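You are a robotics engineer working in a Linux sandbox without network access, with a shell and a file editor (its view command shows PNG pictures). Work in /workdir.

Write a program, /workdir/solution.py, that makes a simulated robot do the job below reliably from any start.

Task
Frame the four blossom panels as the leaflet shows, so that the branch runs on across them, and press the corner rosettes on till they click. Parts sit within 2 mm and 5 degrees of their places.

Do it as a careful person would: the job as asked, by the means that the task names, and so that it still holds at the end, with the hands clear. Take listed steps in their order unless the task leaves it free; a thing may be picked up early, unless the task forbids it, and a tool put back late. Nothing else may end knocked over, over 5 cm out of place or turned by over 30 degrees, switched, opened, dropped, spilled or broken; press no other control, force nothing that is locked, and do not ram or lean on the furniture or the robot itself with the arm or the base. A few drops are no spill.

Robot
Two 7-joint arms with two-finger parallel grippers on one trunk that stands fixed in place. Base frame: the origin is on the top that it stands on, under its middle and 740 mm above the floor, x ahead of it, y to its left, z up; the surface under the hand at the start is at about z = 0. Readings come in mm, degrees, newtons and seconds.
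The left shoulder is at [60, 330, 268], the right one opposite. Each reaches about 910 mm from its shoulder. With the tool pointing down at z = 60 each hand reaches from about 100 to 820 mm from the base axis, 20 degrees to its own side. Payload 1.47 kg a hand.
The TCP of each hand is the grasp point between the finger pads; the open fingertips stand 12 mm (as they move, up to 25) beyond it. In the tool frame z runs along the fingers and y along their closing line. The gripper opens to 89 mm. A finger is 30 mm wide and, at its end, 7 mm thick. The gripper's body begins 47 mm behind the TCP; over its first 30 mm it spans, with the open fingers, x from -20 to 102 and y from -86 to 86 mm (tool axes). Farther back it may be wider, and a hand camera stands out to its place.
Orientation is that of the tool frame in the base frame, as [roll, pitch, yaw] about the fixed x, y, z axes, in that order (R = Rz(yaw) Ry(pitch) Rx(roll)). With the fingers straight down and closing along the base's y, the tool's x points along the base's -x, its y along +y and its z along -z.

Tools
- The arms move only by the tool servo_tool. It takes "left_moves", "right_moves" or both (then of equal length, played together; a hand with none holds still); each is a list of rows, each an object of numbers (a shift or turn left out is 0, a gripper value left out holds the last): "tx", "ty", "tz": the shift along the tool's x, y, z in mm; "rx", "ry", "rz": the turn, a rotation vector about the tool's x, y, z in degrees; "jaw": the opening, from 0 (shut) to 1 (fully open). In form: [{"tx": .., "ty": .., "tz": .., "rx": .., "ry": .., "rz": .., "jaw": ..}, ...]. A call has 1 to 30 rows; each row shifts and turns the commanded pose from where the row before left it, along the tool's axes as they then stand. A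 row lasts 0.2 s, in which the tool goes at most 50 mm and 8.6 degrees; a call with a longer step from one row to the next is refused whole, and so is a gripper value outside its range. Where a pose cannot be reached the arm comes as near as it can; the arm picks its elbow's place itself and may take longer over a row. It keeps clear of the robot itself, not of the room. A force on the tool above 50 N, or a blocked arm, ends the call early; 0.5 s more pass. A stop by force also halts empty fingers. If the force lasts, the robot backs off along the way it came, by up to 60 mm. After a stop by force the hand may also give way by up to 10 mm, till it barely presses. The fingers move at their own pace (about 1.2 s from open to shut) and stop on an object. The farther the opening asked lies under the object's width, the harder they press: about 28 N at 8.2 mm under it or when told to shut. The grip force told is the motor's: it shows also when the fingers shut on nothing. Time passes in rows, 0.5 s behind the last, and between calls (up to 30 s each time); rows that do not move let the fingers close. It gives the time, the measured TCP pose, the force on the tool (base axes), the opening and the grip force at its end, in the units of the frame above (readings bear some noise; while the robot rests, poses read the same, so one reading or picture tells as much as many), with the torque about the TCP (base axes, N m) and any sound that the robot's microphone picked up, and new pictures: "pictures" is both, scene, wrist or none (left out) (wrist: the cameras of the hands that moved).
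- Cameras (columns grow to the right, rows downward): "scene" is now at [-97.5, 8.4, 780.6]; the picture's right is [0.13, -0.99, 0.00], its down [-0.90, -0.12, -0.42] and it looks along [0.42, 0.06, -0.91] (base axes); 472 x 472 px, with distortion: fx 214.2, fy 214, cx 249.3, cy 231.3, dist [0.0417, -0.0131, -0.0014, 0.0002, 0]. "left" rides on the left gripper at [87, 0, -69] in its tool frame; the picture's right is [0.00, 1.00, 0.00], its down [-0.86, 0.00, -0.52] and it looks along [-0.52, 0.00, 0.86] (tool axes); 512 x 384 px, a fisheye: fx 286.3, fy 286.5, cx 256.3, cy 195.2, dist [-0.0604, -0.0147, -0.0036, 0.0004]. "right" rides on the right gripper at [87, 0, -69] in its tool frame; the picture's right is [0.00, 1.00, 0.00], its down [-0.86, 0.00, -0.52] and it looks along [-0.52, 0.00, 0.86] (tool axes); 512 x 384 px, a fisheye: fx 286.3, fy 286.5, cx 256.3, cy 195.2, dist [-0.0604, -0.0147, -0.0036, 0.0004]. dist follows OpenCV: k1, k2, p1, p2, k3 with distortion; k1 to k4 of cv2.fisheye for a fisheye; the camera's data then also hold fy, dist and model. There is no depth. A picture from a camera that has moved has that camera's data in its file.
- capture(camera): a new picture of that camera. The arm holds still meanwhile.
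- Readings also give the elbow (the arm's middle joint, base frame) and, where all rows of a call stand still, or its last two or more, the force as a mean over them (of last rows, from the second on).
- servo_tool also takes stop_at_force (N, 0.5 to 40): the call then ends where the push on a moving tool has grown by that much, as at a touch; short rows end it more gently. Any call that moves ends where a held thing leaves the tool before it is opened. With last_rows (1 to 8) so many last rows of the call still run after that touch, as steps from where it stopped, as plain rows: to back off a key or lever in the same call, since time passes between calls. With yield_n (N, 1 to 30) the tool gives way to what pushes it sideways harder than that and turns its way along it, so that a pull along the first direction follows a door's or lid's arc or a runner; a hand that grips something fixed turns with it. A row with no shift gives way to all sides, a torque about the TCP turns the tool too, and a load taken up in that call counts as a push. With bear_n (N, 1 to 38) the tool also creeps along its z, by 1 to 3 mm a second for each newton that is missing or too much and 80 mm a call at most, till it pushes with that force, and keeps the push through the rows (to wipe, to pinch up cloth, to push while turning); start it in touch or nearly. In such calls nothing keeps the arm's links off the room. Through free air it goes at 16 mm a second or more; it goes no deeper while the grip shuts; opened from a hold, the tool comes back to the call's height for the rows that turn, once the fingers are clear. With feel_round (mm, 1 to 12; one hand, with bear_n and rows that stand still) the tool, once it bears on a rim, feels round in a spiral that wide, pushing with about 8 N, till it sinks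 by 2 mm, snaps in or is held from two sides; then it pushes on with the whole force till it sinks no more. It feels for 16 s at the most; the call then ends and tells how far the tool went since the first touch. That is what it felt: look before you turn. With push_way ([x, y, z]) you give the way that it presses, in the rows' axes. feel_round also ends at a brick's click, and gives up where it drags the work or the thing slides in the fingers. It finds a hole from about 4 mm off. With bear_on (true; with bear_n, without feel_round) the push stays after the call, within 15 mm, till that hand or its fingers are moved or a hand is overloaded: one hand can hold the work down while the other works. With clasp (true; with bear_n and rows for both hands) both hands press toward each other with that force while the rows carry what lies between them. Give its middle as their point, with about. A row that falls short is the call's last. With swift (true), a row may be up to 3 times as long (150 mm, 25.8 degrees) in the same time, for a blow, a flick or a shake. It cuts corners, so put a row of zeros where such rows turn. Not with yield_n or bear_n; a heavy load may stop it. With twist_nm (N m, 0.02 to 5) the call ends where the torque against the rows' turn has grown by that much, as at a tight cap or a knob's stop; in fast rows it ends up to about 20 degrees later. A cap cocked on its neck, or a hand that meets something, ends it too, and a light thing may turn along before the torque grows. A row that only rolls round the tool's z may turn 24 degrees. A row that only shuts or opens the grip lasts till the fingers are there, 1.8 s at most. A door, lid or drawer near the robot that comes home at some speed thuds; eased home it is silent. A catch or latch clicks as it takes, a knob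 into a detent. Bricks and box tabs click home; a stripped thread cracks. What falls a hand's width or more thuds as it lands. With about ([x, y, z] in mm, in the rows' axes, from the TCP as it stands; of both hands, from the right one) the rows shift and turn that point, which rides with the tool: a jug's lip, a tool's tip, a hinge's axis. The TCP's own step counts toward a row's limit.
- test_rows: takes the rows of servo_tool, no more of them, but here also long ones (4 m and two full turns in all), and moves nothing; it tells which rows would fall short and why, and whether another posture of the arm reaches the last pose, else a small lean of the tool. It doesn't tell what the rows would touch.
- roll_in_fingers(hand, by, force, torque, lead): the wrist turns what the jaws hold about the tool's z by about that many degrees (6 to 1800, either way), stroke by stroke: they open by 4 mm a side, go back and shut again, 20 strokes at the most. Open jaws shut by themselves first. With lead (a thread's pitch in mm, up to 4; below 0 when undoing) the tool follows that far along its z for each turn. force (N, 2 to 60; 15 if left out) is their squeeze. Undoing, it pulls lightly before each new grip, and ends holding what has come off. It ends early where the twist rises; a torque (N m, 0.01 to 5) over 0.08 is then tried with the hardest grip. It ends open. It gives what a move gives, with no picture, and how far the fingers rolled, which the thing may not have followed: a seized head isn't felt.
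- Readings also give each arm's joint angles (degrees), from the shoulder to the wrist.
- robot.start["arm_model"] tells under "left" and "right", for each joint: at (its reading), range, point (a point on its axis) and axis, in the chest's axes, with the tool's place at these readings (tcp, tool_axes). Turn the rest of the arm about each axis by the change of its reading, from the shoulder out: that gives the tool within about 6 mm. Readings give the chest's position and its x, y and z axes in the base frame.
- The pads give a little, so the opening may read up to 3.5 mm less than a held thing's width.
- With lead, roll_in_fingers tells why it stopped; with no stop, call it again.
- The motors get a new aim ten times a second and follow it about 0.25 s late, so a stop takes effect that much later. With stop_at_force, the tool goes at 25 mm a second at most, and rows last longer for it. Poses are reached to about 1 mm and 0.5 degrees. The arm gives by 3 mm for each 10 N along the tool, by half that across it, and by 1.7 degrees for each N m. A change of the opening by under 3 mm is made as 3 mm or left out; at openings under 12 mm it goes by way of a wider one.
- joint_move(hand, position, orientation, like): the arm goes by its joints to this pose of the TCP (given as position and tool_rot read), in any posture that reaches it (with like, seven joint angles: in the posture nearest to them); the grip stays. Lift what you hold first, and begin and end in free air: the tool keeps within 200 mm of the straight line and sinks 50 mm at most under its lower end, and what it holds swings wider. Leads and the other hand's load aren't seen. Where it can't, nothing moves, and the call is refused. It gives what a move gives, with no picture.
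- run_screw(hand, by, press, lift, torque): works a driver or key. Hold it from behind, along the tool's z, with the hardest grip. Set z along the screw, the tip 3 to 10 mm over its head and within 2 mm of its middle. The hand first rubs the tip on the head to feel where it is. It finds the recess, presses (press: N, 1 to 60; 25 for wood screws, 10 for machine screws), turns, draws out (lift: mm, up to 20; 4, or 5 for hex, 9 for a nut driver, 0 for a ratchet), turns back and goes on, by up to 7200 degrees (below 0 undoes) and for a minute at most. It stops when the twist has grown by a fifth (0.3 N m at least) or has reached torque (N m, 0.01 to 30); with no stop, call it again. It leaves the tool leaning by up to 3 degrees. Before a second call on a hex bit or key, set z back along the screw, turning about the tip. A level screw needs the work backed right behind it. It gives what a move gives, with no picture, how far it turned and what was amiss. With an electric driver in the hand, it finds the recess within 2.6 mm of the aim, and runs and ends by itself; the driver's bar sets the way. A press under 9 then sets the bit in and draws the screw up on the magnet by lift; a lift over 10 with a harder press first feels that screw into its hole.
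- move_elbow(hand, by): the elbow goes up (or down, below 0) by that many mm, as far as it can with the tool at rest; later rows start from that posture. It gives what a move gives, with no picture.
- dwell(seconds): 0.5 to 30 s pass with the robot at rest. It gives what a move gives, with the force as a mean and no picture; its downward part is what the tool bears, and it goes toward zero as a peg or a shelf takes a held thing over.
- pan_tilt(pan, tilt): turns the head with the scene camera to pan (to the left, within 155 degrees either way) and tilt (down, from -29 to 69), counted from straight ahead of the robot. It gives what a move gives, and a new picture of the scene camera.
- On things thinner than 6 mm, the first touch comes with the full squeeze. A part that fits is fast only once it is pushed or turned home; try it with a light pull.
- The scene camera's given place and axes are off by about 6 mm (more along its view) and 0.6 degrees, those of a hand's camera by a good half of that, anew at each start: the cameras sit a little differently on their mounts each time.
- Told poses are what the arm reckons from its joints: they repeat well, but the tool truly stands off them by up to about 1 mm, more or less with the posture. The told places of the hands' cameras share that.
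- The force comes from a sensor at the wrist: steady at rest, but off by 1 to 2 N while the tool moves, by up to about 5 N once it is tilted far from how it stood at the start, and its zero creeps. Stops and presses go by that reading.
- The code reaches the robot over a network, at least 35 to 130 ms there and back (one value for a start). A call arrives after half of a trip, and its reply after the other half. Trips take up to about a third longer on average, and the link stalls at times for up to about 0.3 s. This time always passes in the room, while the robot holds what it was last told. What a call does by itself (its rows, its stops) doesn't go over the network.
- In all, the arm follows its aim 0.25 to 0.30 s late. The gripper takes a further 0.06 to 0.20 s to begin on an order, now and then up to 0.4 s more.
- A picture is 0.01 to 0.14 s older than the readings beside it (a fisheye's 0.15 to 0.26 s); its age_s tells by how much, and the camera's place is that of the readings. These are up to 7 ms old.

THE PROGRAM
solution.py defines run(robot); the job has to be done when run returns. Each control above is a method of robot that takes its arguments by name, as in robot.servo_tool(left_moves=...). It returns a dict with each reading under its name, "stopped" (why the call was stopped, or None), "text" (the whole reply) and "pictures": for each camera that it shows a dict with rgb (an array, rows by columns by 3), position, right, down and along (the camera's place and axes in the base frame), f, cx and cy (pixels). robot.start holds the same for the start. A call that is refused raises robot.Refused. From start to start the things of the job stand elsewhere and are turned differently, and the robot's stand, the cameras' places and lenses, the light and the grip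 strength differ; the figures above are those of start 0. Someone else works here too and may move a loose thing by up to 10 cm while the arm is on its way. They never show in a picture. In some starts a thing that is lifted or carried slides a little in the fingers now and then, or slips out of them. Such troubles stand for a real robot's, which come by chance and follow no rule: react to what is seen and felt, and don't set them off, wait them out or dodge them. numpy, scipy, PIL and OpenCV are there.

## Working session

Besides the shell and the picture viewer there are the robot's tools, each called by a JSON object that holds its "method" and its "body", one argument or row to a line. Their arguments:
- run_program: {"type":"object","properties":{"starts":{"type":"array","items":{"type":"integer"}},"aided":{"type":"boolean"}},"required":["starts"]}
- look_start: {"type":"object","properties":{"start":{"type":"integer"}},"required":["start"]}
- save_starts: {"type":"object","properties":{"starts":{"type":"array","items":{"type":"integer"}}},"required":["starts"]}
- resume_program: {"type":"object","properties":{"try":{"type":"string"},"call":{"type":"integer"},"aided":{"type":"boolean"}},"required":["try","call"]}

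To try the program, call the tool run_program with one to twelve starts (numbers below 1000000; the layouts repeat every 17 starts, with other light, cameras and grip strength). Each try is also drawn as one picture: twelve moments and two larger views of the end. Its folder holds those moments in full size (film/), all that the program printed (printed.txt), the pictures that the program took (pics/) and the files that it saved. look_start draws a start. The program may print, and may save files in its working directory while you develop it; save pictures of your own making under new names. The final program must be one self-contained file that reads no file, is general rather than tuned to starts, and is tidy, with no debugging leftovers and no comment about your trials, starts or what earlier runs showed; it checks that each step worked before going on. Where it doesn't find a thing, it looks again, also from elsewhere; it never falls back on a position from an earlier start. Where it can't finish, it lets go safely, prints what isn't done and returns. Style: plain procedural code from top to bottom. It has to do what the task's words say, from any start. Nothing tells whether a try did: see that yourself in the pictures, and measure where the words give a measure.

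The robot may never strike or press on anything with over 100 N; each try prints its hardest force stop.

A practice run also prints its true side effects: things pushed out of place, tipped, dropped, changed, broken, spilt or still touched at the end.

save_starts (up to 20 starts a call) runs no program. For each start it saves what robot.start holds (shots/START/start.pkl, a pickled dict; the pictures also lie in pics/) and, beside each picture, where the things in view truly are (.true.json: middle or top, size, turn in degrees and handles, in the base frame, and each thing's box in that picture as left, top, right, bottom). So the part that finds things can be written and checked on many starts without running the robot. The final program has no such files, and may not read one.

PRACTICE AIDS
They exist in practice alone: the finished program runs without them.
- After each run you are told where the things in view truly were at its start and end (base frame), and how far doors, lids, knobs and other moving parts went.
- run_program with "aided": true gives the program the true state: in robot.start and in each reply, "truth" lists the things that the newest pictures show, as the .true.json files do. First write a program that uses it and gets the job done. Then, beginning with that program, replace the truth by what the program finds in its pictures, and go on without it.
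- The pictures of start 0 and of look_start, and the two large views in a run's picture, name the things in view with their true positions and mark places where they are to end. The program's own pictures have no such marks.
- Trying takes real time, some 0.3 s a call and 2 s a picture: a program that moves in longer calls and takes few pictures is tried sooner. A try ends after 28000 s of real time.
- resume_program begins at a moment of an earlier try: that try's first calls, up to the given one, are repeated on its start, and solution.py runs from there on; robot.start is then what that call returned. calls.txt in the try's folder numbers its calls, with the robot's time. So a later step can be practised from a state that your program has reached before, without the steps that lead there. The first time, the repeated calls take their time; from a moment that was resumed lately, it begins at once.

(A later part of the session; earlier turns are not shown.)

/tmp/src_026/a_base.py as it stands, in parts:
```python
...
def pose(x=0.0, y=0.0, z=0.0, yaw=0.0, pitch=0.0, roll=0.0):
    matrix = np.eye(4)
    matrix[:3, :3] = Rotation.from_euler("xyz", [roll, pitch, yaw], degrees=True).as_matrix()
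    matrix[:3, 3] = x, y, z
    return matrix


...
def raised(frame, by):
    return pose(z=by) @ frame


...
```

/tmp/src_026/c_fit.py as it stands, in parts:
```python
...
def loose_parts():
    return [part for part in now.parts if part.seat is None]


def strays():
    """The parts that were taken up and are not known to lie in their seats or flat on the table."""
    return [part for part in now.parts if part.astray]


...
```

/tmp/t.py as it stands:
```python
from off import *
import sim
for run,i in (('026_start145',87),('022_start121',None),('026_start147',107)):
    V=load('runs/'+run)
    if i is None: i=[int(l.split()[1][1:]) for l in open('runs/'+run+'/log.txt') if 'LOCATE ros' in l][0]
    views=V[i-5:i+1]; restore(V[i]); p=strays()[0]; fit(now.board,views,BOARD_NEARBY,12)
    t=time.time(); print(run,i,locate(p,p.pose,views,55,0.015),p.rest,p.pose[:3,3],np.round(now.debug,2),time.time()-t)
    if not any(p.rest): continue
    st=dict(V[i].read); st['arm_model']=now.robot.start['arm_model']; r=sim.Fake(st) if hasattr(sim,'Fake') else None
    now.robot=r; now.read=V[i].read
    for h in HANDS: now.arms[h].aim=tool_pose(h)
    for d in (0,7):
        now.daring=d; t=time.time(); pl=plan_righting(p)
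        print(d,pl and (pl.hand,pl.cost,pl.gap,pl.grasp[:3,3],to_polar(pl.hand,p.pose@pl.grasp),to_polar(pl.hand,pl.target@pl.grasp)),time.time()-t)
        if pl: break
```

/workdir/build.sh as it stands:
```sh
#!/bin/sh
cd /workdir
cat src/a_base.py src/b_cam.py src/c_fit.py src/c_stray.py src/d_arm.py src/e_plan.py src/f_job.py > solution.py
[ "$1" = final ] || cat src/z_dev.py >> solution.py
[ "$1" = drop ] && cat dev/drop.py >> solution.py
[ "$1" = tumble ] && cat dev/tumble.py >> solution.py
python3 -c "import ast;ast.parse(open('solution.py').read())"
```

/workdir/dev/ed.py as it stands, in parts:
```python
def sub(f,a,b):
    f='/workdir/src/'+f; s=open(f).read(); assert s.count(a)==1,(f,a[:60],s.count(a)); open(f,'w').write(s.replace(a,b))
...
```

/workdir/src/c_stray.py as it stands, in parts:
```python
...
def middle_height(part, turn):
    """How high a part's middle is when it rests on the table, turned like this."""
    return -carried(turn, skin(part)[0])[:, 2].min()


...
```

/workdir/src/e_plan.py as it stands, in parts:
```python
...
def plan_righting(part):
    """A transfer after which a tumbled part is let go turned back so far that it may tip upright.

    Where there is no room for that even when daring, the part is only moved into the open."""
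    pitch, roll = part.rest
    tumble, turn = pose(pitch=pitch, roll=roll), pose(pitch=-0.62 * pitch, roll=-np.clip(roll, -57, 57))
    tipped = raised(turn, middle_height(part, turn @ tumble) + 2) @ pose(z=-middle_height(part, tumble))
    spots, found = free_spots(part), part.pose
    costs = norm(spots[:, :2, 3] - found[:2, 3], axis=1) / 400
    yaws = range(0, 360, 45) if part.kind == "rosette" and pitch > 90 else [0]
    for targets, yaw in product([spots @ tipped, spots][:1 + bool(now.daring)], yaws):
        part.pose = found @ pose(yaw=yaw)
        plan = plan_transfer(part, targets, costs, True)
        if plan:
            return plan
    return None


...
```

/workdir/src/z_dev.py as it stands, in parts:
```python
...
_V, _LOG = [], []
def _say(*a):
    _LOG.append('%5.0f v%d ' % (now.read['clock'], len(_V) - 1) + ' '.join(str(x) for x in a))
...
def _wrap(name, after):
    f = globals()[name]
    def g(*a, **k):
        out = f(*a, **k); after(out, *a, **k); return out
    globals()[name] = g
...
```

```bash
cd /workdir; export PYTHONPATH=dev:$PYTHONPATH; python3 - <<'E'
from ed import *
sub('e_plan.py','''    tipped = raised(turn, middle_height(part, turn @ tumble) + 2) @ pose(z=-middle_height(part, tumble))
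''','''    height = middle_height(part, turn @ tumble) + (14 if pitch else 2)
    tipped = raised(turn, height) @ pose(z=-middle_height(part, tumble))
''')
E
./build.sh final; sed -i "s/(('026_start145',87),('022_start121',None),('026_start147',107))/(('022_start121',None),('023_start126',21),('023_start126',33),('023_start126',49),('025_start124',21),('025_start124',45))/" /tmp/t.py; python3 /tmp/t.py
```

```text
022_start121 125 0.8757094240617278 (160, 0) [ 285.24 -227.66    0.  ] [0.88 0.97 0.77 0.69 0.85] 11.70320749282837
0 ('right', np.float64(10.38804222713298), 39, array([ 2.35,  0.  , 31.32]), array([248.21,  23.94,  31.32, -67.34,  32.  ,  -0.  ]), array([366.67,  28.49,  25.79, -87.97, -67.2 ,  -0.  ])) 14.635066747665405
023_start126 21 0.8450119974867839 (160, 0) [ 431.68 -214.29    0.  ] [0.85 0.95 0.72 0.73 0.83] 11.341562986373901
0 ('left', np.float64(13.048668102067055), 32, array([ 2.35,  0.  , 31.32]), array([659.69, -55.88,  31.32, -79.36,  32.  ,  -0.  ]), array([491.38,   2.51,  25.79, -62.18, -67.2 ,  -0.  ])) 0.9935288429260254
023_start126 33 0.8388555391329657 (160, 0) [ 440.07 -253.04    0.  ] [0.84 0.95 0.71 0.77 0.82] 11.53521728515625
0 ('right', np.float64(13.784826906310304), 32, array([ 2.35,  0.  , 34.32]), array([ 386.16,   11.16,   34.32, -132.07,   32.  ,    0.  ]), array([406.78,  17.67,  25.31, -77.34, -67.2 ,  -0.  ])) 0.5541903972625732
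023_start126 49 0 (160, 0) [ 515.42 -528.6     0.  ] [ 0.04  0.69 -0.    0.02  0.01] 11.947445392608643
0 None 2.7943692207336426
7 ('right', np.float64(1.681815450527842), 39, array([-0.52,  0.  , 30.22]), array([496.83, -23.52,  30.22, -80.71, -15.  ,   0.  ]), array([518.19, -24.3 ,  30.22, -35.38, -15.  ,  -0.  ])) 2.9120566844940186
025_start124 21 0.5381530378019734 (160, 0) [494.03 635.8    0.  ] [0.54 0.95 0.47 0.45 0.52] 11.736165285110474
0 ('left', np.float64(11.367517991536744), 39, array([ 2.35,  0.  , 31.32]), array([530.89,  35.42,  31.32,  90.94,  32.  ,  -0.  ]), array([ 266.73,   76.79,   25.79, -136.52,  -67.2 ,   -0.  ])) 0.86922287940979
025_start124 45 0.29823471627603293 (90, 0) [491.   734.34   0.  ] [0.3  0.93 0.14 0.28 0.2 ] 11.875991106033325
0 ('left', np.float64(2.8378358406846966), 39, array([ 0.52, -0.  , 30.22]), array([590.98,  43.22,  30.22, -89.99, -15.  ,  -0.  ]), array([276.42,  67.11,  35.96,  23.17,  40.8 ,  -0.  ])) 0.24785900115966797
```

```bash
cd /workdir; cat > dev/tumble.py <<'E'
_adv, _todo = advance, {'rosette': 2, 'short': 1, 'long': 1}
MOST_TROUBLES = 12
def advance(kind):
    if _todo.get(kind) and not strays():
        _todo[kind] -= 1
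        part = min((p for p in loose_parts() if p.kind == kind), key=lambda p: norm(p.pose[:2, 3] - (400, 0)))
        part.rest, part.fallen, part.astray = (160, 0) if kind == 'rosette' else (0, 90), True, True
        _say('=== TUMBLE', kind)
    _adv(kind)
_wrap('locate', lambda *a: _say('  truth tilts', [(t['centre'], t['tilt']) for v in _V[::-1][:3] for t in v['read'].get('truth', []) if t['tilt'] > 5][:1]))
E
./build.sh tumble
```

```text
(no output)
```

{"method": "run_program", "body": {
  "starts": [145,147,139],
  "aided": true
}}

```text
start 145: the program ran to its end; ended at 2384 s after 1833 calls; force stops 0; side effects: none; picture: runs/028_start145/film.png
truly, at the start (base frame, mm): frame back board middle [336.0, 272.0, 20.0], turned 91.0 degrees; white blossom panel middle [551.0, -98.0, 9.0], turned -61.0 degrees; pink blossom panel middle [266.0, -17.0, 9.0], turned 64.0 degrees; red blossom panel middle [509.0, 30.0, 9.0], turned 85.0 degrees; blue blossom panel middle [372.0, -170.0, 9.0], turned -32.0 degrees; long gilt moulding middle [309.0, 457.0, 10.0], turned 2.0 degrees; short gilt moulding middle [306.0, 582.0, 10.0], turned 1.0 degrees; long gilt moulding middle [312.0, 515.0, 10.0], turned 1.0 degrees; short gilt moulding middle [274.0, 703.0, 10.0], turned -134.0 degrees; corner rosette middle [89.0, -96.0, 8.0], turned -76.0 degrees; corner rosette middle [239.0, -124.0, 8.0], turned 40.0 degrees; corner rosette middle [267.0, -181.0, 8.0], turned -14.0 degrees; corner rosette middle [141.0, -190.0, 8.0], turned -42.0 degrees; leaflet middle [612.0, 323.0, 133.0], turned -92.0 degrees
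truly, at the end (base frame, mm): frame back board middle [336.0, 272.0, 20.0], turned 91.0 degrees; white blossom panel middle [334.0, 364.0, 18.0], turned -89.0 degrees; pink blossom panel middle [335.0, 302.0, 18.0], turned -89.0 degrees; red blossom panel middle [337.0, 240.0, 18.0], turned -89.0 degrees; blue blossom panel middle [335.0, 179.0, 18.0], turned -89.0 degrees; long gilt moulding middle [424.0, 274.0, 22.0], turned -89.0 degrees; short gilt moulding middle [333.0, 405.0, 22.0], turned 1.0 degrees; long gilt moulding middle [248.0, 270.0, 22.0], turned 91.0 degrees; short gilt moulding middle [338.0, 138.0, 22.0], turned -179.0 degrees; corner rosette middle [251.0, 136.0, 40.0], turned -44.0 degrees; corner rosette middle [245.0, 404.0, 40.0], turned 135.0 degrees; corner rosette middle [426.0, 139.0, 40.0], turned 46.0 degrees; corner rosette middle [421.0, 407.0, 40.0], turned -96.0 degrees
Trouble: stopped in row 7 (left hand): the held thing left the tool; the commanded pose is now the measured one
Trouble: the fingers missed the short
Trouble: stopped in row 5 (left hand): the held thing left the tool; the commanded pose is now the measured one
Trouble: stopped in row 7 (left hand): the held thing left the tool; the commanded pose is now the measured one
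 2384 v255 END cpu 295 {'panel': 4, 'long': 2, 'short': 2, 'rosette': 4}

start 147: the program ran to its end; ended at 2297 s after 1817 calls; force stops 0; side effects: none; picture: runs/028_start147/film.png
truly, at the start (base frame, mm): frame back board middle [330.0, -33.0, 20.0], turned -93.0 degrees; white blossom panel middle [472.0, -386.0, 9.0], turned -98.0 degrees; pink blossom panel middle [100.0, -189.0, 9.0], turned 105.0 degrees; red blossom panel middle [381.0, -273.0, 9.0], turned -83.0 degrees; blue blossom panel middle [195.0, -329.0, 9.0], turned -66.0 degrees; long gilt moulding middle [340.0, 150.0, 10.0], turned 0.0 degrees; short gilt moulding middle [343.0, 260.0, 10.0], turned 0.0 degrees; long gilt moulding middle [341.0, 205.0, 10.0], turned 5.0 degrees; short gilt moulding middle [139.0, 351.0, 10.0], turned 87.0 degrees; corner rosette middle [393.0, -490.0, 8.0], turned 53.0 degrees; corner rosette middle [306.0, -396.0, 8.0], turned 119.0 degrees; corner rosette middle [625.0, -423.0, 8.0], turned -172.0 degrees; corner rosette middle [530.0, -289.0, 8.0], turned -41.0 degrees; leaflet middle [610.0, -34.0, 133.0], turned -88.0 degrees
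truly, at the end (base frame, mm): frame back board middle [330.0, -33.0, 20.0], turned -92.0 degrees; white blossom panel middle [334.0, 59.0, 18.0], turned -92.0 degrees; pink blossom panel middle [331.0, -3.0, 18.0], turned -92.0 degrees; red blossom panel middle [329.0, -65.0, 18.0], turned -92.0 degrees; blue blossom panel middle [324.0, -126.0, 18.0], turned -92.0 degrees; long gilt moulding middle [242.0, -30.0, 22.0], turned -92.0 degrees; short gilt moulding middle [325.0, -167.0, 22.0], turned 178.0 degrees; long gilt moulding middle [418.0, -37.0, 22.0], turned -92.0 degrees; short gilt moulding middle [335.0, 100.0, 22.0], turned 178.0 degrees; corner rosette middle [247.0, 104.0, 40.0], turned 131.0 degrees; corner rosette middle [412.0, -171.0, 40.0], turned 179.0 degrees; corner rosette middle [237.0, -164.0, 40.0], turned 177.0 degrees; corner rosette middle [423.0, 97.0, 40.0], turned -49.0 degrees
Trouble: the panel does not lie in its seat
Trouble: stopped in row 8 (right hand): the held thing left the tool; the commanded pose is now the measured one
 2297 v220 END cpu 273 {'panel': 4, 'long': 2, 'short': 2, 'rosette': 4}

start 139: the program ran to its end; ended at 2207 s after 1338 calls; force stops 0; side effects: none; picture: runs/028_start139/film.png
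truly, at the start (base frame, mm): frame back board middle [331.0, -13.0, 20.0], turned -14.0 degrees; white blossom panel middle [477.0, -487.0, 9.0], turned -111.0 degrees; pink blossom panel middle [250.0, -224.0, 9.0], turned -62.0 degrees; red blossom panel middle [425.0, -218.0, 9.0], turned 87.0 degrees; blue blossom panel middle [526.0, -329.0, 9.0], turned 129.0 degrees; long gilt moulding middle [341.0, 179.0, 10.0], turned -3.0 degrees; short gilt moulding middle [385.0, 464.0, 10.0], turned -17.0 degrees; long gilt moulding middle [297.0, 254.0, 10.0], turned 8.0 degrees; short gilt moulding middle [394.0, 349.0, 10.0], turned 8.0 degrees; corner rosette middle [282.0, -312.0, 8.0], turned -149.0 degrees; corner rosette middle [408.0, -291.0, 8.0], turned 89.0 degrees; corner rosette middle [600.0, -229.0, 8.0], turned -73.0 degrees; corner rosette middle [349.0, -346.0, 8.0], turned -58.0 degrees; leaflet middle [663.0, 58.0, 133.0], turned -90.0 degrees
truly, at the end (base frame, mm): frame back board middle [331.0, -10.0, 20.0], turned -13.0 degrees; white blossom panel middle [241.0, 10.0, 18.0], turned -13.0 degrees; pink blossom panel middle [301.0, -3.0, 18.0], turned -13.0 degrees; red blossom panel middle [361.0, -16.0, 18.0], turned -13.0 degrees; blue blossom panel middle [422.0, -33.0, 18.0], turned -13.0 degrees; long gilt moulding middle [311.0, -95.0, 22.0], turned -13.0 degrees; short gilt moulding middle [200.0, 20.0, 22.0], turned -103.0 degrees; long gilt moulding middle [351.0, 76.0, 22.0], turned -13.0 degrees; short gilt moulding middle [462.0, -40.0, 22.0], turned -103.0 degrees; corner rosette middle [181.0, -66.0, 40.0], turned -149.0 degrees; corner rosette middle [442.0, -126.0, 40.0], turned 32.0 degrees; corner rosette middle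 [481.0, 46.0, 40.0], turned 167.0 degrees; corner rosette middle [220.0, 106.0, 40.0], turned -13.0 degrees
Trouble: the fingers missed the long
 2207 v207 END cpu 239 {'panel': 4, 'long': 2, 'short': 2, 'rosette': 4}
```

```bash
cd /workdir; for s in 145 147 139; do grep -E "TUMBLE|STRAY|LOCATE|TROUBLE|GOLD|tilts|END|Error" runs/028_start$s/log.txt | cut -c1-175; echo; done
```

```text
  196 v22 TROUBLE stopped in row 7 (left hand): the held thing left the tool; the commanded pose is now the measured one
  239 v28 LOCATE pink 0.61 (0, 0) [0.61, 0.94, 0.61, 0.51] [295.9, 23.8, 0.8] [0.0, 0.3, -175.4] 6
  239 v28   truth tilts []
  460 v59 === TUMBLE long
  460 v59 STRAY PLAN long (5.4, 'left', 'gap', 39, 'grasp', [50.0, 0.0, 39.0], 'pick', [326.0, 23.0, 39.0, -21.0, -0.0, -0.0], 'put', [351.0, 93.0, 32.0, -4.0, 0.0, -57.0])
  521 v62 LOCATE long 0.82 (0, 90) [0.82, 0.98, 0.73, 0.8, 0.8, 0.71] [55.1, 629.9, 1.5] [-3.4, -0.0, -90.1] 3
  521 v62   truth tilts [([56.0, 630.0, 12.0], 90)]
  521 v62 STRAY PLAN long (5.1, 'left', 'gap', 39, 'grasp', [-50.0, 0.0, 39.0], 'pick', [350.0, 90.0, 41.0, -0.0, 0.0, 3.0], 'put', [351.0, 86.0, 32.0, 4.0, 0.0, 57.0])
  592 v65 LOCATE long 1.22 (0, 0) [1.22, 0.97, 1.22, 0.91, 0.91, 0.89] [72.1, 628.5, 0.6] [-0.6, -0.0, 89.0] 3
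  592 v65   truth tilts []
  760 v87 === TUMBLE short
  760 v87 STRAY PLAN short (4.7, 'left', 'gap', 39, 'grasp', [8.0, 0.0, 39.0], 'pick', [358.0, 45.0, 39.0, -44.0, 0.0, 0.0], 'put', [388.0, 47.0, 32.0, 13.0, -0.0, -57.0])
  844 v93 LOCATE short 0.43 (0, 0) [0.43, 1.0, 0.42, 0.38, 0.37, 0.31] [378.2, 228.6, 12.1] [0.1, 1.4, 89.3] 6
  844 v93   truth tilts [([337.0, 596.0, 12.0], 90)]
  877 v93 STRAY PLAN short (5.3, 'left', 'gap', 32, 'grasp', [-21.0, -0.0, 40.0], 'pick', [341.0, -21.0, 53.0, -70.0, 31.0, -0.0], 'put', [394.0, -45.0, 40.0, 44.0, 32.0, -0.0
  897 v93 TROUBLE the fingers missed the short
  947 v99 LOCATE short 0.1 (0, 180) [0.1, 0.88, 0.08, 0.07, 0.08, 0.08] [530.0, 250.8, 15.6] [0.0, 8.9, 88.1] 6
  947 v99   truth tilts [([337.0, 596.0, 12.0], 90)]
 1010 v108 GOLD [309.6, 548.8]
 1031 v111 LOCATE short 0.83 (0, 90) [0.83, 0.97, 0.66, 0.81, 0.81, 0.69] [337.1, 597.2, 1.0] [-1.2, 0.3, -119.9] 3
 1031 v111   truth tilts [([337.0, 596.0, 12.0], 90)]
 1031 v111 STRAY PLAN short (5.2, 'left', 'gap', 39, 'grasp', [-8.0, -0.0, 39.0], 'pick', [393.0, 44.0, 40.0, 16.0, -0.0, 1.0], 'put', [368.0, 35.0, 32.0, -6.0, 0.0, 57.0])
 1117 v116 LOCATE short 0.83 (0, 0) [0.83, 0.98, 0.82, 0.6, 0.59, 0.65] [343.3, 553.4, 0.5] [0.1, -0.0, -150.6] 5
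 1117 v116   truth tilts []
 1272 v137 === TUMBLE rosette
 1272 v137 STRAY PLAN rosette (10.4, 'left', 'gap', 39, 'grasp', [2.0, 0.0, 31.0], 'pick', [491.0, -68.0, 31.0, -1.0, 32.0, 0.0], 'put', [492.0, -50.0, 26.0, -40.0, -67.0, 0.0
 1333 v143 LOCATE rosette 0.7 (0, 0) [0.7, 0.86, 0.7, 0.53, 0.69] [239.6, -123.1, 1.4] [-0.4, 4.3, 24.4] 6
 1333 v143   truth tilts []
 1387 v152 === TUMBLE rosette
 1397 v152 STRAY PLAN rosette (10.4, 'right', 'gap', 39, 'grasp', [2.0, 0.0, 31.0], 'pick', [275.0, 49.0, 31.0, -28.0, 32.0, -0.0], 'put', [367.0, 35.0, 26.0, -95.0, -67.0, -0
 1497 v158 LOCATE rosette 0.71 (0, 0) [0.71, 0.87, 0.7, 0.48, 0.69] [240.1, -123.4, 1.3] [0.4, -1.9, -154.3] 6
 1497 v158   truth tilts []
 1648 v176 TROUBLE stopped in row 5 (left hand): the held thing left the tool; the commanded pose is now the measured one
 1693 v182 LOCATE rosette 0.73 (0, 0) [0.73, 0.87, 0.73, 0.54, 0.71] [303.4, -63.5, 0.7] [0.9, -0.3, -155.4] 6
 1693 v182   truth tilts []
 1919 v215 TROUBLE stopped in row 7 (left hand): the held thing left the tool; the commanded pose is now the measured one
 1967 v221 LOCATE rosette 0.79 (160, 0) [0.79, 0.97, 0.71, 0.69, 0.77] [382.6, 109.7, 0.0] [0.0, 0.0, 82.8] 6
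 1967 v221   truth tilts [([381.0, 111.0, 8.0], 159)]
 1967 v221 STRAY PLAN rosette None
 1967 v221 STRAY PLAN rosette (1.8, 'right', 'gap', 32, 'grasp', [-8.0, 0.0, 27.0], 'pick', [538.0, 53.0, 27.0, 29.0, 0.0, -0.0], 'put', [506.0, 47.0, 27.0, -107.0, 0.0, -0.0]
 2060 v227 LOCATE rosette 0.85 (160, 0) [0.85, 0.96, 0.74, 0.71, 0.83] [409.8, 33.3, 0.0] [0.0, 0.0, -96.3] 6
 2060 v227   truth tilts [([410.0, 33.0, 8.0], 159)]
 2060 v227 STRAY PLAN rosette (9.1, 'left', 'gap', 39, 'grasp', [2.0, 0.0, 31.0], 'pick', [460.0, -41.0, 31.0, -56.0, 32.0, -0.0], 'put', [444.0, -38.0, 26.0, -52.0, -67.0, 0.
 2146 v233 LOCATE rosette 0.92 (160, 0) [0.92, 0.97, 0.8, 0.83, 0.9] [443.0, 40.9, 0.0] [0.0, 0.0, 5.1] 6
 2146 v233   truth tilts [([443.0, 42.0, 8.0], 159)]
 2168 v233 STRAY PLAN rosette (10.2, 'right', 'gap', 39, 'grasp', [2.0, 0.0, 31.0], 'pick', [535.0, 44.0, 31.0, -39.0, 32.0, -0.0], 'put', [487.0, 40.0, 26.0, -100.0, -67.0, -
 2247 v239 LOCATE rosette 0.7 (0, 0) [0.7, 0.86, 0.69, 0.45, 0.69] [438.4, -28.9, 0.7] [-0.6, -0.7, 84.9] 6
 2247 v239   truth tilts []
 2384 v255 END cpu 295 {'panel': 4, 'long': 2, 'short': 2, 'rosette': 4}

  281 v37 TROUBLE the panel does not lie in its seat
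  334 v43 LOCATE blue 0.48 (0, 0) [0.48, 0.91, 0.46, 0.24] [327.3, -126.2, 11.6] [3.1, 0.9, -1.7] 6
  334 v43   truth tilts []
  383 v49 === TUMBLE long
  395 v49 STRAY PLAN long (5.7, 'left', 'gap', 39, 'grasp', [50.0, 0.0, 39.0], 'pick', [376.0, -29.0, 40.0, 29.0, 0.0, 0.0], 'put', [399.0, 12.0, 32.0, -12.0, 0.0, -57.0])
  480 v55 LOCATE long 0.65 (0, 90) [0.65, 0.97, 0.63, 0.63, 0.62, 0.59] [398.8, 397.4, 0.6] [0.2, 0.0, -179.9] 6
  480 v55   truth tilts [([400.0, 398.0, 12.0], 90)]
  517 v55 STRAY PLAN long (5.1, 'left', 'gap', 39, 'grasp', [-50.0, 0.0, 39.0], 'pick', [394.0, 10.0, 40.0, -10.0, -0.0, -0.0], 'put', [392.0, 5.0, 32.0, -5.0, 0.0, 57.0])
  600 v61 LOCATE long 0.79 (0, 0) [0.79, 0.93, 0.79, 0.6, 0.61, 0.57] [404.0, 382.3, 0.7] [0.6, 0.0, 179.3] 6
  600 v61   truth tilts []
  768 v83 === TUMBLE short
  768 v83 STRAY PLAN short (4.8, 'left', 'gap', 39, 'grasp', [8.0, 0.0, 39.0], 'pick', [299.0, -14.0, 40.0, 13.0, 0.0, -0.0], 'put', [295.0, -13.0, 32.0, -17.0, 0.0, -57.0])
  850 v89 LOCATE short 0.81 (0, 90) [0.81, 0.96, 0.66, 0.79, 0.78, 0.68] [333.9, 255.5, 0.7] [0.2, 0.1, 150.0] 6
  850 v89   truth tilts [([334.0, 257.0, 12.0], 90)]
  883 v89 STRAY PLAN short (5.5, 'left', 'gap', 39, 'grasp', [-8.0, -0.0, 39.0], 'pick', [292.0, -16.0, 40.0, -14.0, -0.0, -0.0], 'put', [285.0, -21.0, 32.0, -9.0, 0.0, 57.0])
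  968 v95 LOCATE short 1.06 (0, 0) [1.06, 0.94, 1.05, 0.8, 0.77, 0.81] [326.0, 245.9, 0.8] [0.3, 0.2, 150.1] 6
  968 v95   truth tilts []
 1176 v119 === TUMBLE rosette
 1176 v119 STRAY PLAN rosette (9.6, 'right', 'gap', 39, 'grasp', [2.0, 0.0, 31.0], 'pick', [472.0, 5.0, 31.0, -73.0, 32.0, 0.0], 'put', [434.0, -4.0, 26.0, -56.0, -67.0, -0.0]
 1258 v125 LOCATE rosette 0.41 (160, 0) [0.41, 0.91, 0.35, 0.35, 0.39] [495.7, -369.3, 0.0] [0.0, 0.0, 125.7] 6
 1258 v125   truth tilts [([496.0, -370.0, 8.0], 159)]
 1286 v125 STRAY PLAN rosette (10.3, 'right', 'gap', 39, 'grasp', [2.0, 0.0, 31.0], 'pick', [436.0, -5.0, 31.0, -139.0, 32.0, -0.0], 'put', [438.0, -9.0, 26.0, -51.0, -67.0, -
 1381 v131 LOCATE rosette 0.34 (90, 0) [0.34, 0.89, 0.17, 0.32, 0.22] [503.6, -410.8, 0.0] [0.0, 0.0, -73.8] 6
 1381 v131   truth tilts [([504.0, -414.0, 12.0], 87)]
 1405 v131 STRAY PLAN rosette (2.0, 'right', 'gap', 39, 'grasp', [0.0, 0.0, 30.0], 'pick', [451.0, -10.0, 30.0, -63.0, 12.0, -0.0], 'put', [444.0, -9.0, 36.0, -51.0, -44.0, -0
 1484 v137 LOCATE rosette 0.38 (0, 0) [0.38, 0.84, 0.37, 0.23, 0.37] [500.6, -412.9, 1.5] [0.1, 4.8, -56.7] 6
 1484 v137   truth tilts []
 1551 v147 === TUMBLE rosette
 1551 v147 STRAY PLAN rosette (14.1, 'right', 'gap', 39, 'grasp', [2.0, 0.0, 31.0], 'pick', [254.0, -15.0, 31.0, -59.0, 32.0, -0.0], 'put', [222.0, -26.0, 26.0, -64.0, -67.0, 
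 1635 v152 LOCATE rosette 0.53 (0, 0) [0.53, 0.83, 0.52, 0.44, 0.52] [305.8, -395.3, 1.6] [-1.0, -5.2, 9.7] 5
 1635 v152   truth tilts []
 1786 v172 TROUBLE stopped in row 8 (right hand): the held thing left the tool; the commanded pose is now the measured one
 1838 v178 LOCATE rosette 0.58 (90, 0) [0.58, 0.91, 0.38, 0.56, 0.46] [326.8, -228.0, 0.0] [0.0, 0.0, -156.3] 6
 1838 v178   truth tilts [([331.0, -227.0, 12.0], 87)]
 1838 v178 STRAY PLAN rosette (3.1, 'left', 'gap', 39, 'grasp', [1.0, -0.0, 30.0], 'pick', [619.0, -65.0, 30.0, 88.0, -15.0, -0.0], 'put', [665.0, -63.0, 36.0, 153.0, 41.0, -0
 1943 v184 LOCATE rosette 0.76 (160, 0) [0.76, 0.94, 0.63, 0.59, 0.75] [361.9, -268.5, 0.0] [0.0, 0.0, 33.9] 6
 1943 v184   truth tilts [([362.0, -267.0, 8.0], 159)]
 1963 v184 STRAY PLAN rosette (11.7, 'right', 'gap', 39, 'grasp', [2.0, 0.0, 31.0], 'pick', [310.0, 12.0, 31.0, 22.0, 32.0, -0.0], 'put', [365.0, -21.0, 26.0, -69.0, -67.0, 0.
 2058 v190 LOCATE rosette 0.44 (0, 0) [0.44, 0.85, 0.43, 0.27, 0.43] [399.2, -474.1, 1.4] [0.1, -3.9, 91.7] 6
 2058 v190   truth tilts []
 2297 v220 END cpu 273 {'panel': 4, 'long': 2, 'short': 2, 'rosette': 4}

  301 v39 === TUMBLE long
  302 v39 STRAY PLAN long (6.3, 'right', 'gap', 39, 'grasp', [50.0, 0.0, 39.0], 'pick', [605.0, 57.0, 39.0, -60.0, -0.0, 0.0], 'put', [457.0, -7.0, 32.0, 36.0, 0.0, -57.0])
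  390 v45 LOCATE long 0.74 (0, 90) [0.74, 0.98, 0.64, 0.72, 0.72, 0.61] [477.7, -420.5, 1.1] [-0.7, -0.2, -151.0] 6
  390 v45   truth tilts [([478.0, -420.0, 12.0], 90)]
  423 v45 STRAY PLAN long (5.3, 'right', 'gap', 39, 'grasp', [-50.0, 0.0, 39.0], 'pick', [466.0, -8.0, 40.0, 37.0, 0.0, 1.0], 'put', [464.0, -20.0, 32.0, 19.0, 0.0, 57.0])
  506 v51 LOCATE long 0.78 (0, 0) [0.78, 0.96, 0.77, 0.59, 0.59, 0.6] [447.8, -472.5, 0.7] [-0.1, -0.1, 179.0] 6
  506 v51   truth tilts []
  659 v68 TROUBLE the fingers missed the long
  720 v74 LOCATE long 1.15 (0, 0) [1.15, 0.98, 1.15, 0.85, 0.84, 0.87] [345.6, 294.7, 0.8] [-0.8, -0.1, -178.9] 6
  720 v74   truth tilts []
  856 v90 === TUMBLE short
  856 v90 STRAY PLAN short (4.7, 'left', 'gap', 39, 'grasp', [8.0, 0.0, 39.0], 'pick', [342.0, 3.0, 40.0, 5.0, 0.0, 0.0], 'put', [332.0, -0.0, 32.0, -0.0, 0.0, -57.0])
  937 v96 LOCATE short 0.87 (0, 90) [0.87, 0.97, 0.73, 0.86, 0.85, 0.74] [385.1, 314.8, 0.5] [-0.1, 0.0, 179.3] 6
  937 v96   truth tilts [([384.0, 315.0, 12.0], 90)]
  969 v96 STRAY PLAN short (5.6, 'left', 'gap', 39, 'grasp', [-24.0, -0.0, 39.0], 'pick', [349.0, -3.0, 40.0, 2.0, -0.0, 0.0], 'put', [350.0, -8.0, 32.0, 7.0, 0.0, 57.0])
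 1056 v102 LOCATE short 1.2 (0, 0) [1.2, 0.97, 1.19, 0.9, 0.88, 0.96] [383.6, 299.3, 0.7] [0.5, 0.0, -1.8] 6
 1056 v102   truth tilts []
 1214 v124 === TUMBLE rosette
 1225 v124 STRAY PLAN rosette (10.0, 'right', 'gap', 39, 'grasp', [2.0, 0.0, 31.0], 'pick', [349.0, 6.0, 31.0, -109.0, 32.0, 0.0], 'put', [381.0, 9.0, 26.0, -70.0, -67.0, -0.0
 1309 v130 LOCATE rosette 0.83 (160, 0) [0.83, 0.96, 0.71, 0.66, 0.81] [445.6, -276.2, 0.0] [0.0, 0.0, -127.5] 6
 1309 v130   truth tilts [([445.0, -275.0, 8.0], 180)]
 1336 v130 STRAY PLAN rosette (10.3, 'right', 'gap', 39, 'grasp', [2.0, 0.0, 31.0], 'pick', [387.0, 8.0, 31.0, -135.0, 32.0, -0.0], 'put', [416.0, 8.0, 26.0, -69.0, -67.0, -0.
 1418 v136 LOCATE rosette 0.59 (160, 0) [0.59, 0.93, 0.5, 0.47, 0.57] [493.2, -306.1, 0.0] [0.0, 0.0, -134.2] 6
 1418 v136   truth tilts [([493.0, -307.0, 8.0], 159)]
 1441 v136 STRAY PLAN rosette (10.2, 'right', 'gap', 39, 'grasp', [2.0, 0.0, 31.0], 'pick', [432.0, 3.0, 31.0, -137.0, 32.0, -0.0], 'put', [447.0, 3.0, 26.0, -64.0, -67.0, -0.
 1523 v142 LOCATE rosette 0.42 (90, 0) [0.42, 0.92, 0.24, 0.4, 0.31] [515.4, -322.6, 0.0] [0.0, 0.0, -35.8] 6
 1523 v142   truth tilts [([517.0, -324.0, 12.0], 87)]
 1546 v142 STRAY PLAN rosette (2.0, 'right', 'gap', 39, 'grasp', [0.0, 0.0, 30.0], 'pick', [456.0, 1.0, 30.0, -37.0, 12.0, -0.0], 'put', [451.0, 2.0, 36.0, -63.0, -44.0, -0.0]
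 1624 v148 LOCATE rosette 0.47 (0, 0) [0.47, 0.87, 0.46, 0.31, 0.45] [517.6, -318.6, 1.2] [-0.1, -3.6, 88.8] 6
 1624 v148   truth tilts []
 1689 v158 === TUMBLE rosette
 1689 v158 STRAY PLAN rosette (9.7, 'right', 'gap', 39, 'grasp', [2.0, 0.0, 31.0], 'pick', [551.0, 10.0, 31.0, -91.0, 32.0, -0.0], 'put', [551.0, -1.0, 26.0, -59.0, -67.0, -0.
 1781 v164 LOCATE rosette 0.39 (90, 0) [0.39, 0.9, 0.22, 0.37, 0.3] [625.0, -365.1, 0.0] [0.0, 0.0, 121.8] 6
 1781 v164   truth tilts [([624.0, -363.0, 12.0], 87)]
 1804 v164 STRAY PLAN rosette (2.5, 'right', 'gap', 39, 'grasp', [1.0, -0.0, 30.0], 'pick', [566.0, -4.0, 30.0, -55.0, -15.0, -0.0], 'put', [564.0, -5.0, 36.0, 95.0, 41.0, -0.
 1892 v170 LOCATE rosette 0.43 (0, 0) [0.43, 0.89, 0.43, 0.29, 0.42] [622.4, -394.1, 1.0] [0.1, -2.2, 47.2] 6
 1892 v170   truth tilts []
 2207 v207 END cpu 239 {'panel': 4, 'long': 2, 'short': 2, 'rosette': 4}
```

```bash
cd /workdir && cat build.sh && ./build.sh && wc -l src/*.py solution.py
```

```text
#!/bin/sh
cd /workdir
cat src/a_base.py src/b_cam.py src/c_fit.py src/c_stray.py src/d_arm.py src/e_plan.py src/f_job.py > solution.py
[ "$1" = final ] || cat src/z_dev.py >> solution.py
[ "$1" = drop ] && cat dev/drop.py >> solution.py
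[ "$1" = tumble ] && cat dev/tumble.py >> solution.py
python3 -c "import ast;ast.parse(open('solution.py').read())"
   149 src/a_base.py
    79 src/b_cam.py
   355 src/c_fit.py
   126 src/c_stray.py
   350 src/d_arm.py
   218 src/e_plan.py
   422 src/f_job.py
    35 src/t_survey.py
    62 src/z_dev.py
  1761 solution.py
  3557 total
```

```bash
cd /workdir && cat src/a_base.py src/b_cam.py
```

```text
"""Frames the four blossom panels: panels, long mouldings, short mouldings, rosettes.

Lengths are in mm and angles in degrees. A pose is a 4 x 4 matrix. A part's own frame has its
origin in the middle of its underside and x along its length.
"""
from contextlib import suppress
from itertools import islice, product
from types import SimpleNamespace

import cv2
import numpy as np
from numpy.linalg import inv, norm
from scipy.ndimage import gaussian_filter1d, map_coordinates
from scipy.spatial.transform import Rotation

HANDS = ("left", "right")
OTHER = {"left": "right", "right": "left"}
OUTWARD = {"left": 1, "right": -1}

# What the program knows at present: the last readings, the arms and the things on the table.
now = SimpleNamespace()


class Trouble(Exception):
    """A step did not work out."""


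# ---------------------------------------------------------------- poses and solids

def pose(x=0.0, y=0.0, z=0.0, yaw=0.0, pitch=0.0, roll=0.0):
    matrix = np.eye(4)
    matrix[:3, :3] = Rotation.from_euler("xyz", [roll, pitch, yaw], degrees=True).as_matrix()
    matrix[:3, 3] = x, y, z
    return matrix


def from_step(step):
    """The pose for a shift and a rotation vector."""
    matrix = np.eye(4)
    matrix[:3, :3] = cv2.Rodrigues(np.radians(step[3:6]))[0]
    matrix[:3, 3] = step[:3]
    return matrix


def step_between(start, end):
    """Shift and rotation vector from one pose to another, in the axes of the first."""
    change = inv(start) @ end
    return np.r_[change[:3, 3], Rotation.from_matrix(change[:3, :3]).as_rotvec(degrees=True)]


def carried(frame, points):
    return np.asarray(points, float) @ frame[:3, :3].T + frame[:3, 3]


def raised(frame, by):
    return pose(z=by) @ frame


def yaw_of(frame):
    return np.degrees(np.arctan2(frame[1, 0], frame[0, 0]))


def wrapped(angle):
    return (angle + 180) % 360 - 180


def unit(vectors):
    return vectors / (norm(vectors, axis=-1, keepdims=True) + 1e-12)


def prism(outline, low, high):
    """An upright convex prism, as ten planes (outward normal and offset), some of them repeated."""
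    outline = np.asarray(outline, float)
    along = unit(np.roll(outline, -1, 0) - outline)
    normals = np.c_[along[:, 1], -along[:, 0]]
    sides = np.c_[normals, np.zeros(len(outline)), -(normals * outline).sum(1)]
    return np.resize(np.vstack([sides, [0, 0, 1, -high], [0, 0, -1, low]]), (10, 4))


def oblong(x0, x1, y0, y1):
    (x0, x1), (y0, y1) = sorted((x0, x1)), sorted((y0, y1))
    return [(x0, y0), (x1, y0), (x1, y1), (x0, y1)]


def octagon(radius, x=0.0, y=0.0):
    """An octagon with flats toward x and y; the radius is that of its corners."""
    angles = np.radians(np.arange(22.5, 360, 45))
    return np.c_[x + radius * np.cos(angles), y + radius * np.sin(angles)]


def solids_at(frame, prisms):
    return np.array([prism(*shape) for shape in prisms]).reshape(-1, 10, 4) @ inv(frame)


def distance_to(solids, points):
    """Roughly how far each point is from the nearest solid; never more than it truly is."""
    return (np.tensordot(points, solids[..., :3], (-1, -1)) + solids[..., 3]).max(-1).min(-1, initial=np.inf)


def ray_lengths(solids, eye, rays):
    """How far each ray goes till it meets each solid (infinite where it misses)."""
    rate = np.tensordot(rays, solids[..., :3], (-1, -1)) + 1e-12
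    reach = -(solids[..., :3] @ eye + solids[..., 3]) / rate
    enter = np.where(rate < 0, reach, 0).max(-1)
    leave = np.where(rate > 0, reach, np.inf).min(-1)
    return np.where(enter < leave, enter, np.inf)


# ---------------------------------------------------------------- the kit

POCKET = (46.6, 140.6)
POCKET_X = (-93, -31, 31, 93)
POCKET_FLOOR, BOARD_TOP, FRAME_TOP, PEG_TOP, ROSETTE_TOP = 9, 12, 32, 40, 47
PEG_X, PEG_Y = 134, 88
CORNERS = list(product((-PEG_X, PEG_X), (-PEG_Y, PEG_Y)))

# The leaflet's picture: the panels from left to right, with the middles of their blossoms.
BLOSSOMS = {
    "white": [(54, -12), (15.5, 3)],
    "pink": [(33, -8), (0.5, 10), (-58, -8)],
    "red": [(62, 8), (44, -10), (-19, 7), (-44, -10)],
    "blue": [(39, 9), (-7, -8), (-27, 11), (-48, -8), (-67, 8)],
}

# Each kind of thing as prisms (outline, low, high), and its length and width.
PRISMS = {
    "panel": [(oblong(-70, 70, -23, 23), 0, 15.7)],
    "long": [(oblong(-121.5, 121.5, -12, 12), 0, 17.7)]
            + [(oblong(s * 121, s * 146, -12, 12), 0, 10) for s in (-1, 1)],
    "short": [(oblong(-76, 76, -12, 12), 0, 17.7)]
             + [(oblong(s * 75.5, s * 100, -12, 12), 10, 20) for s in (-1, 1)],
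    "rosette": [(octagon(13.4), 0, 8), (octagon(11.3), 7.5, 11)],
    "board": [(oblong(-146, 146, -100, 100), 0, POCKET_FLOOR)]
             + [(oblong(-146, 146, s * 71.5, s * 100), 8, BOARD_TOP) for s in (-1, 1)]
             + [(oblong(s * 117.5, s * 146, -99, 99), 8, BOARD_TOP) for s in (-1, 1)]
             + [(oblong(x - 6.5, x + 6.5, -99, 99), 8, BOARD_TOP) for x in (-62, 0, 62)],
}
# What is not gold on a part: the blossoms and a rosette's jewel.
TRIM = {name: [(octagon(11.8, *middle), 15, 18.5) for middle in middles] for name, middles in BLOSSOMS.items()}
TRIM["rosette"] = [(octagon(5), 10, 14.5)]
FLUTES = {"long": [(oblong(-115, 115, -8, 8), 15, 21)], "short": [(oblong(-70, 70, -8, 8), 15, 21)]}
PEGS = [(octagon(4.5, x, y), BOARD_TOP, PEG_TOP) for x, y in CORNERS]
SIZE = {"panel": (140, 46), "long": (292, 24), "short": (200, 24), "rosette": (24, 24),
        "board": (292, 200), "leaflet": (420, 193)}
THICKNESS = {"panel": 15.7, "long": 20, "short": 20, "rosette": 11}
LEAFLET_HEIGHT = 265

# The parts in the leaflet's order, and how many there are of each.
COUNT = {"panel": 4, "long": 2, "short": 2, "rosette": 4}


# ---------------------------------------------------------------- cameras

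CAMERA_MOUNT = pose(87, 0, -69, yaw=90, roll=-31.17)
# From this much green on, a pixel is too bright to show its colour.
GLARE = 240


def project(lens, camera, points):
    """The pixels at which a camera sees these points, and whether they are well inside its picture."""
    local = (points - camera[:3, 3]) @ camera[:3, :3]
    sideways = norm(local[..., :2], axis=-1) + 1e-9
    angle = np.arctan2(sideways, local[..., 2])
    if lens["model"] == "fisheye":
        radius = angle * np.polyval([*lens["dist"][3::-1], 1], angle ** 2)
    else:
        slope = np.tan(np.minimum(angle, 1.0))
        radius = slope * np.polyval([lens["dist"][4], lens["dist"][1], lens["dist"][0], 1], slope ** 2)
    pixels = local[..., :2] * (radius / sideways)[..., None] * [lens["f"], lens["fy"]] + [lens["cx"], lens["cy"]]
    size = np.array(lens["rgb"].shape[1::-1])
    return pixels, (angle < 0.98) & (pixels > 4).all(-1) & (pixels < size - 5).all(-1)


def sample(image, pixels):
    """An image's channels at these pixels."""
    at = [pixels[..., 1], pixels[..., 0]]
    return np.stack([map_coordinates(channel, at, float, order=1, mode="nearest") for channel in np.moveaxis(image, 2, 0)], -1)


def tint_of(rgb):
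    """Red and blue against green, as logarithms: a shadow leaves them much as they are."""
    logs = np.log(rgb + 6)
    return logs[..., [0, 2]] - logs[..., [1]]


def smoothed(lens):
    return cv2.GaussianBlur(lens["rgb"].astype(np.float32), (0, 0), 0.7)


def table_tint(tint):
    greenish = (tint < -0.04).all(-1)
    return np.median(tint[greenish], axis=0)


def colours(tint, table):
    """Which pixels are gold and which are the table's green."""
    red, blue = np.moveaxis(tint - table, -1, 0)
    return (red > 0.2) & (blue < -0.22), (abs(red) < 0.14) & (abs(blue) < 0.2)


def look(hand):
    """A picture from a hand's camera, taken at rest, with the pose of the tool."""
    servo(hand, [{}], pictures="wrist")
    lens = now.read["pictures"][hand]
    tint = tint_of(smoothed(lens))
    if now.arms[hand].table_tint is None:
        now.arms[hand].table_tint = table_tint(tint)
    return SimpleNamespace(hand=hand, lens=lens, tool=tool_pose(hand), gap=finger_gap(hand), tint=tint)


def camera_of(view):
    return view.tool @ now.arms[view.hand].mount


def find_table(lens):
    """The table's top in a picture of the scene camera: its pose (y toward the wall) and size."""
    camera = np.eye(4)
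    camera[:3] = np.transpose([lens[key] for key in ("right", "down", "along", "position")])
    x, y = np.meshgrid(np.arange(-700, 1300, 5.0), np.arange(-1300, 1300, 5.0))
    pixels, seen = project(lens, camera, np.dstack([x, y, 0 * x]))
    tint = tint_of(smoothed(lens))
    green = colours(tint, table_tint(tint))[1] & (tint[..., 0] < -0.02)
    top = cv2.remap(green.astype(np.uint8), pixels.astype(np.float32), None, cv2.INTER_NEAREST) & seen
    count, labels, stats, _ = cv2.connectedComponentsWithStats(cv2.morphologyEx(top, cv2.MORPH_OPEN, np.ones((5, 5))))
    top = np.isin(labels, [i for i in range(1, count) if stats[i, cv2.CC_STAT_AREA] > 400])
    centre, size, yaw = cv2.minAreaRect(np.c_[x[top], y[top]].astype(np.float32))
    yaw = (yaw + 90 * (size[0] < size[1])) % 180 - 180
    return pose(*centre, yaw=yaw), (max(size), min(size))
```

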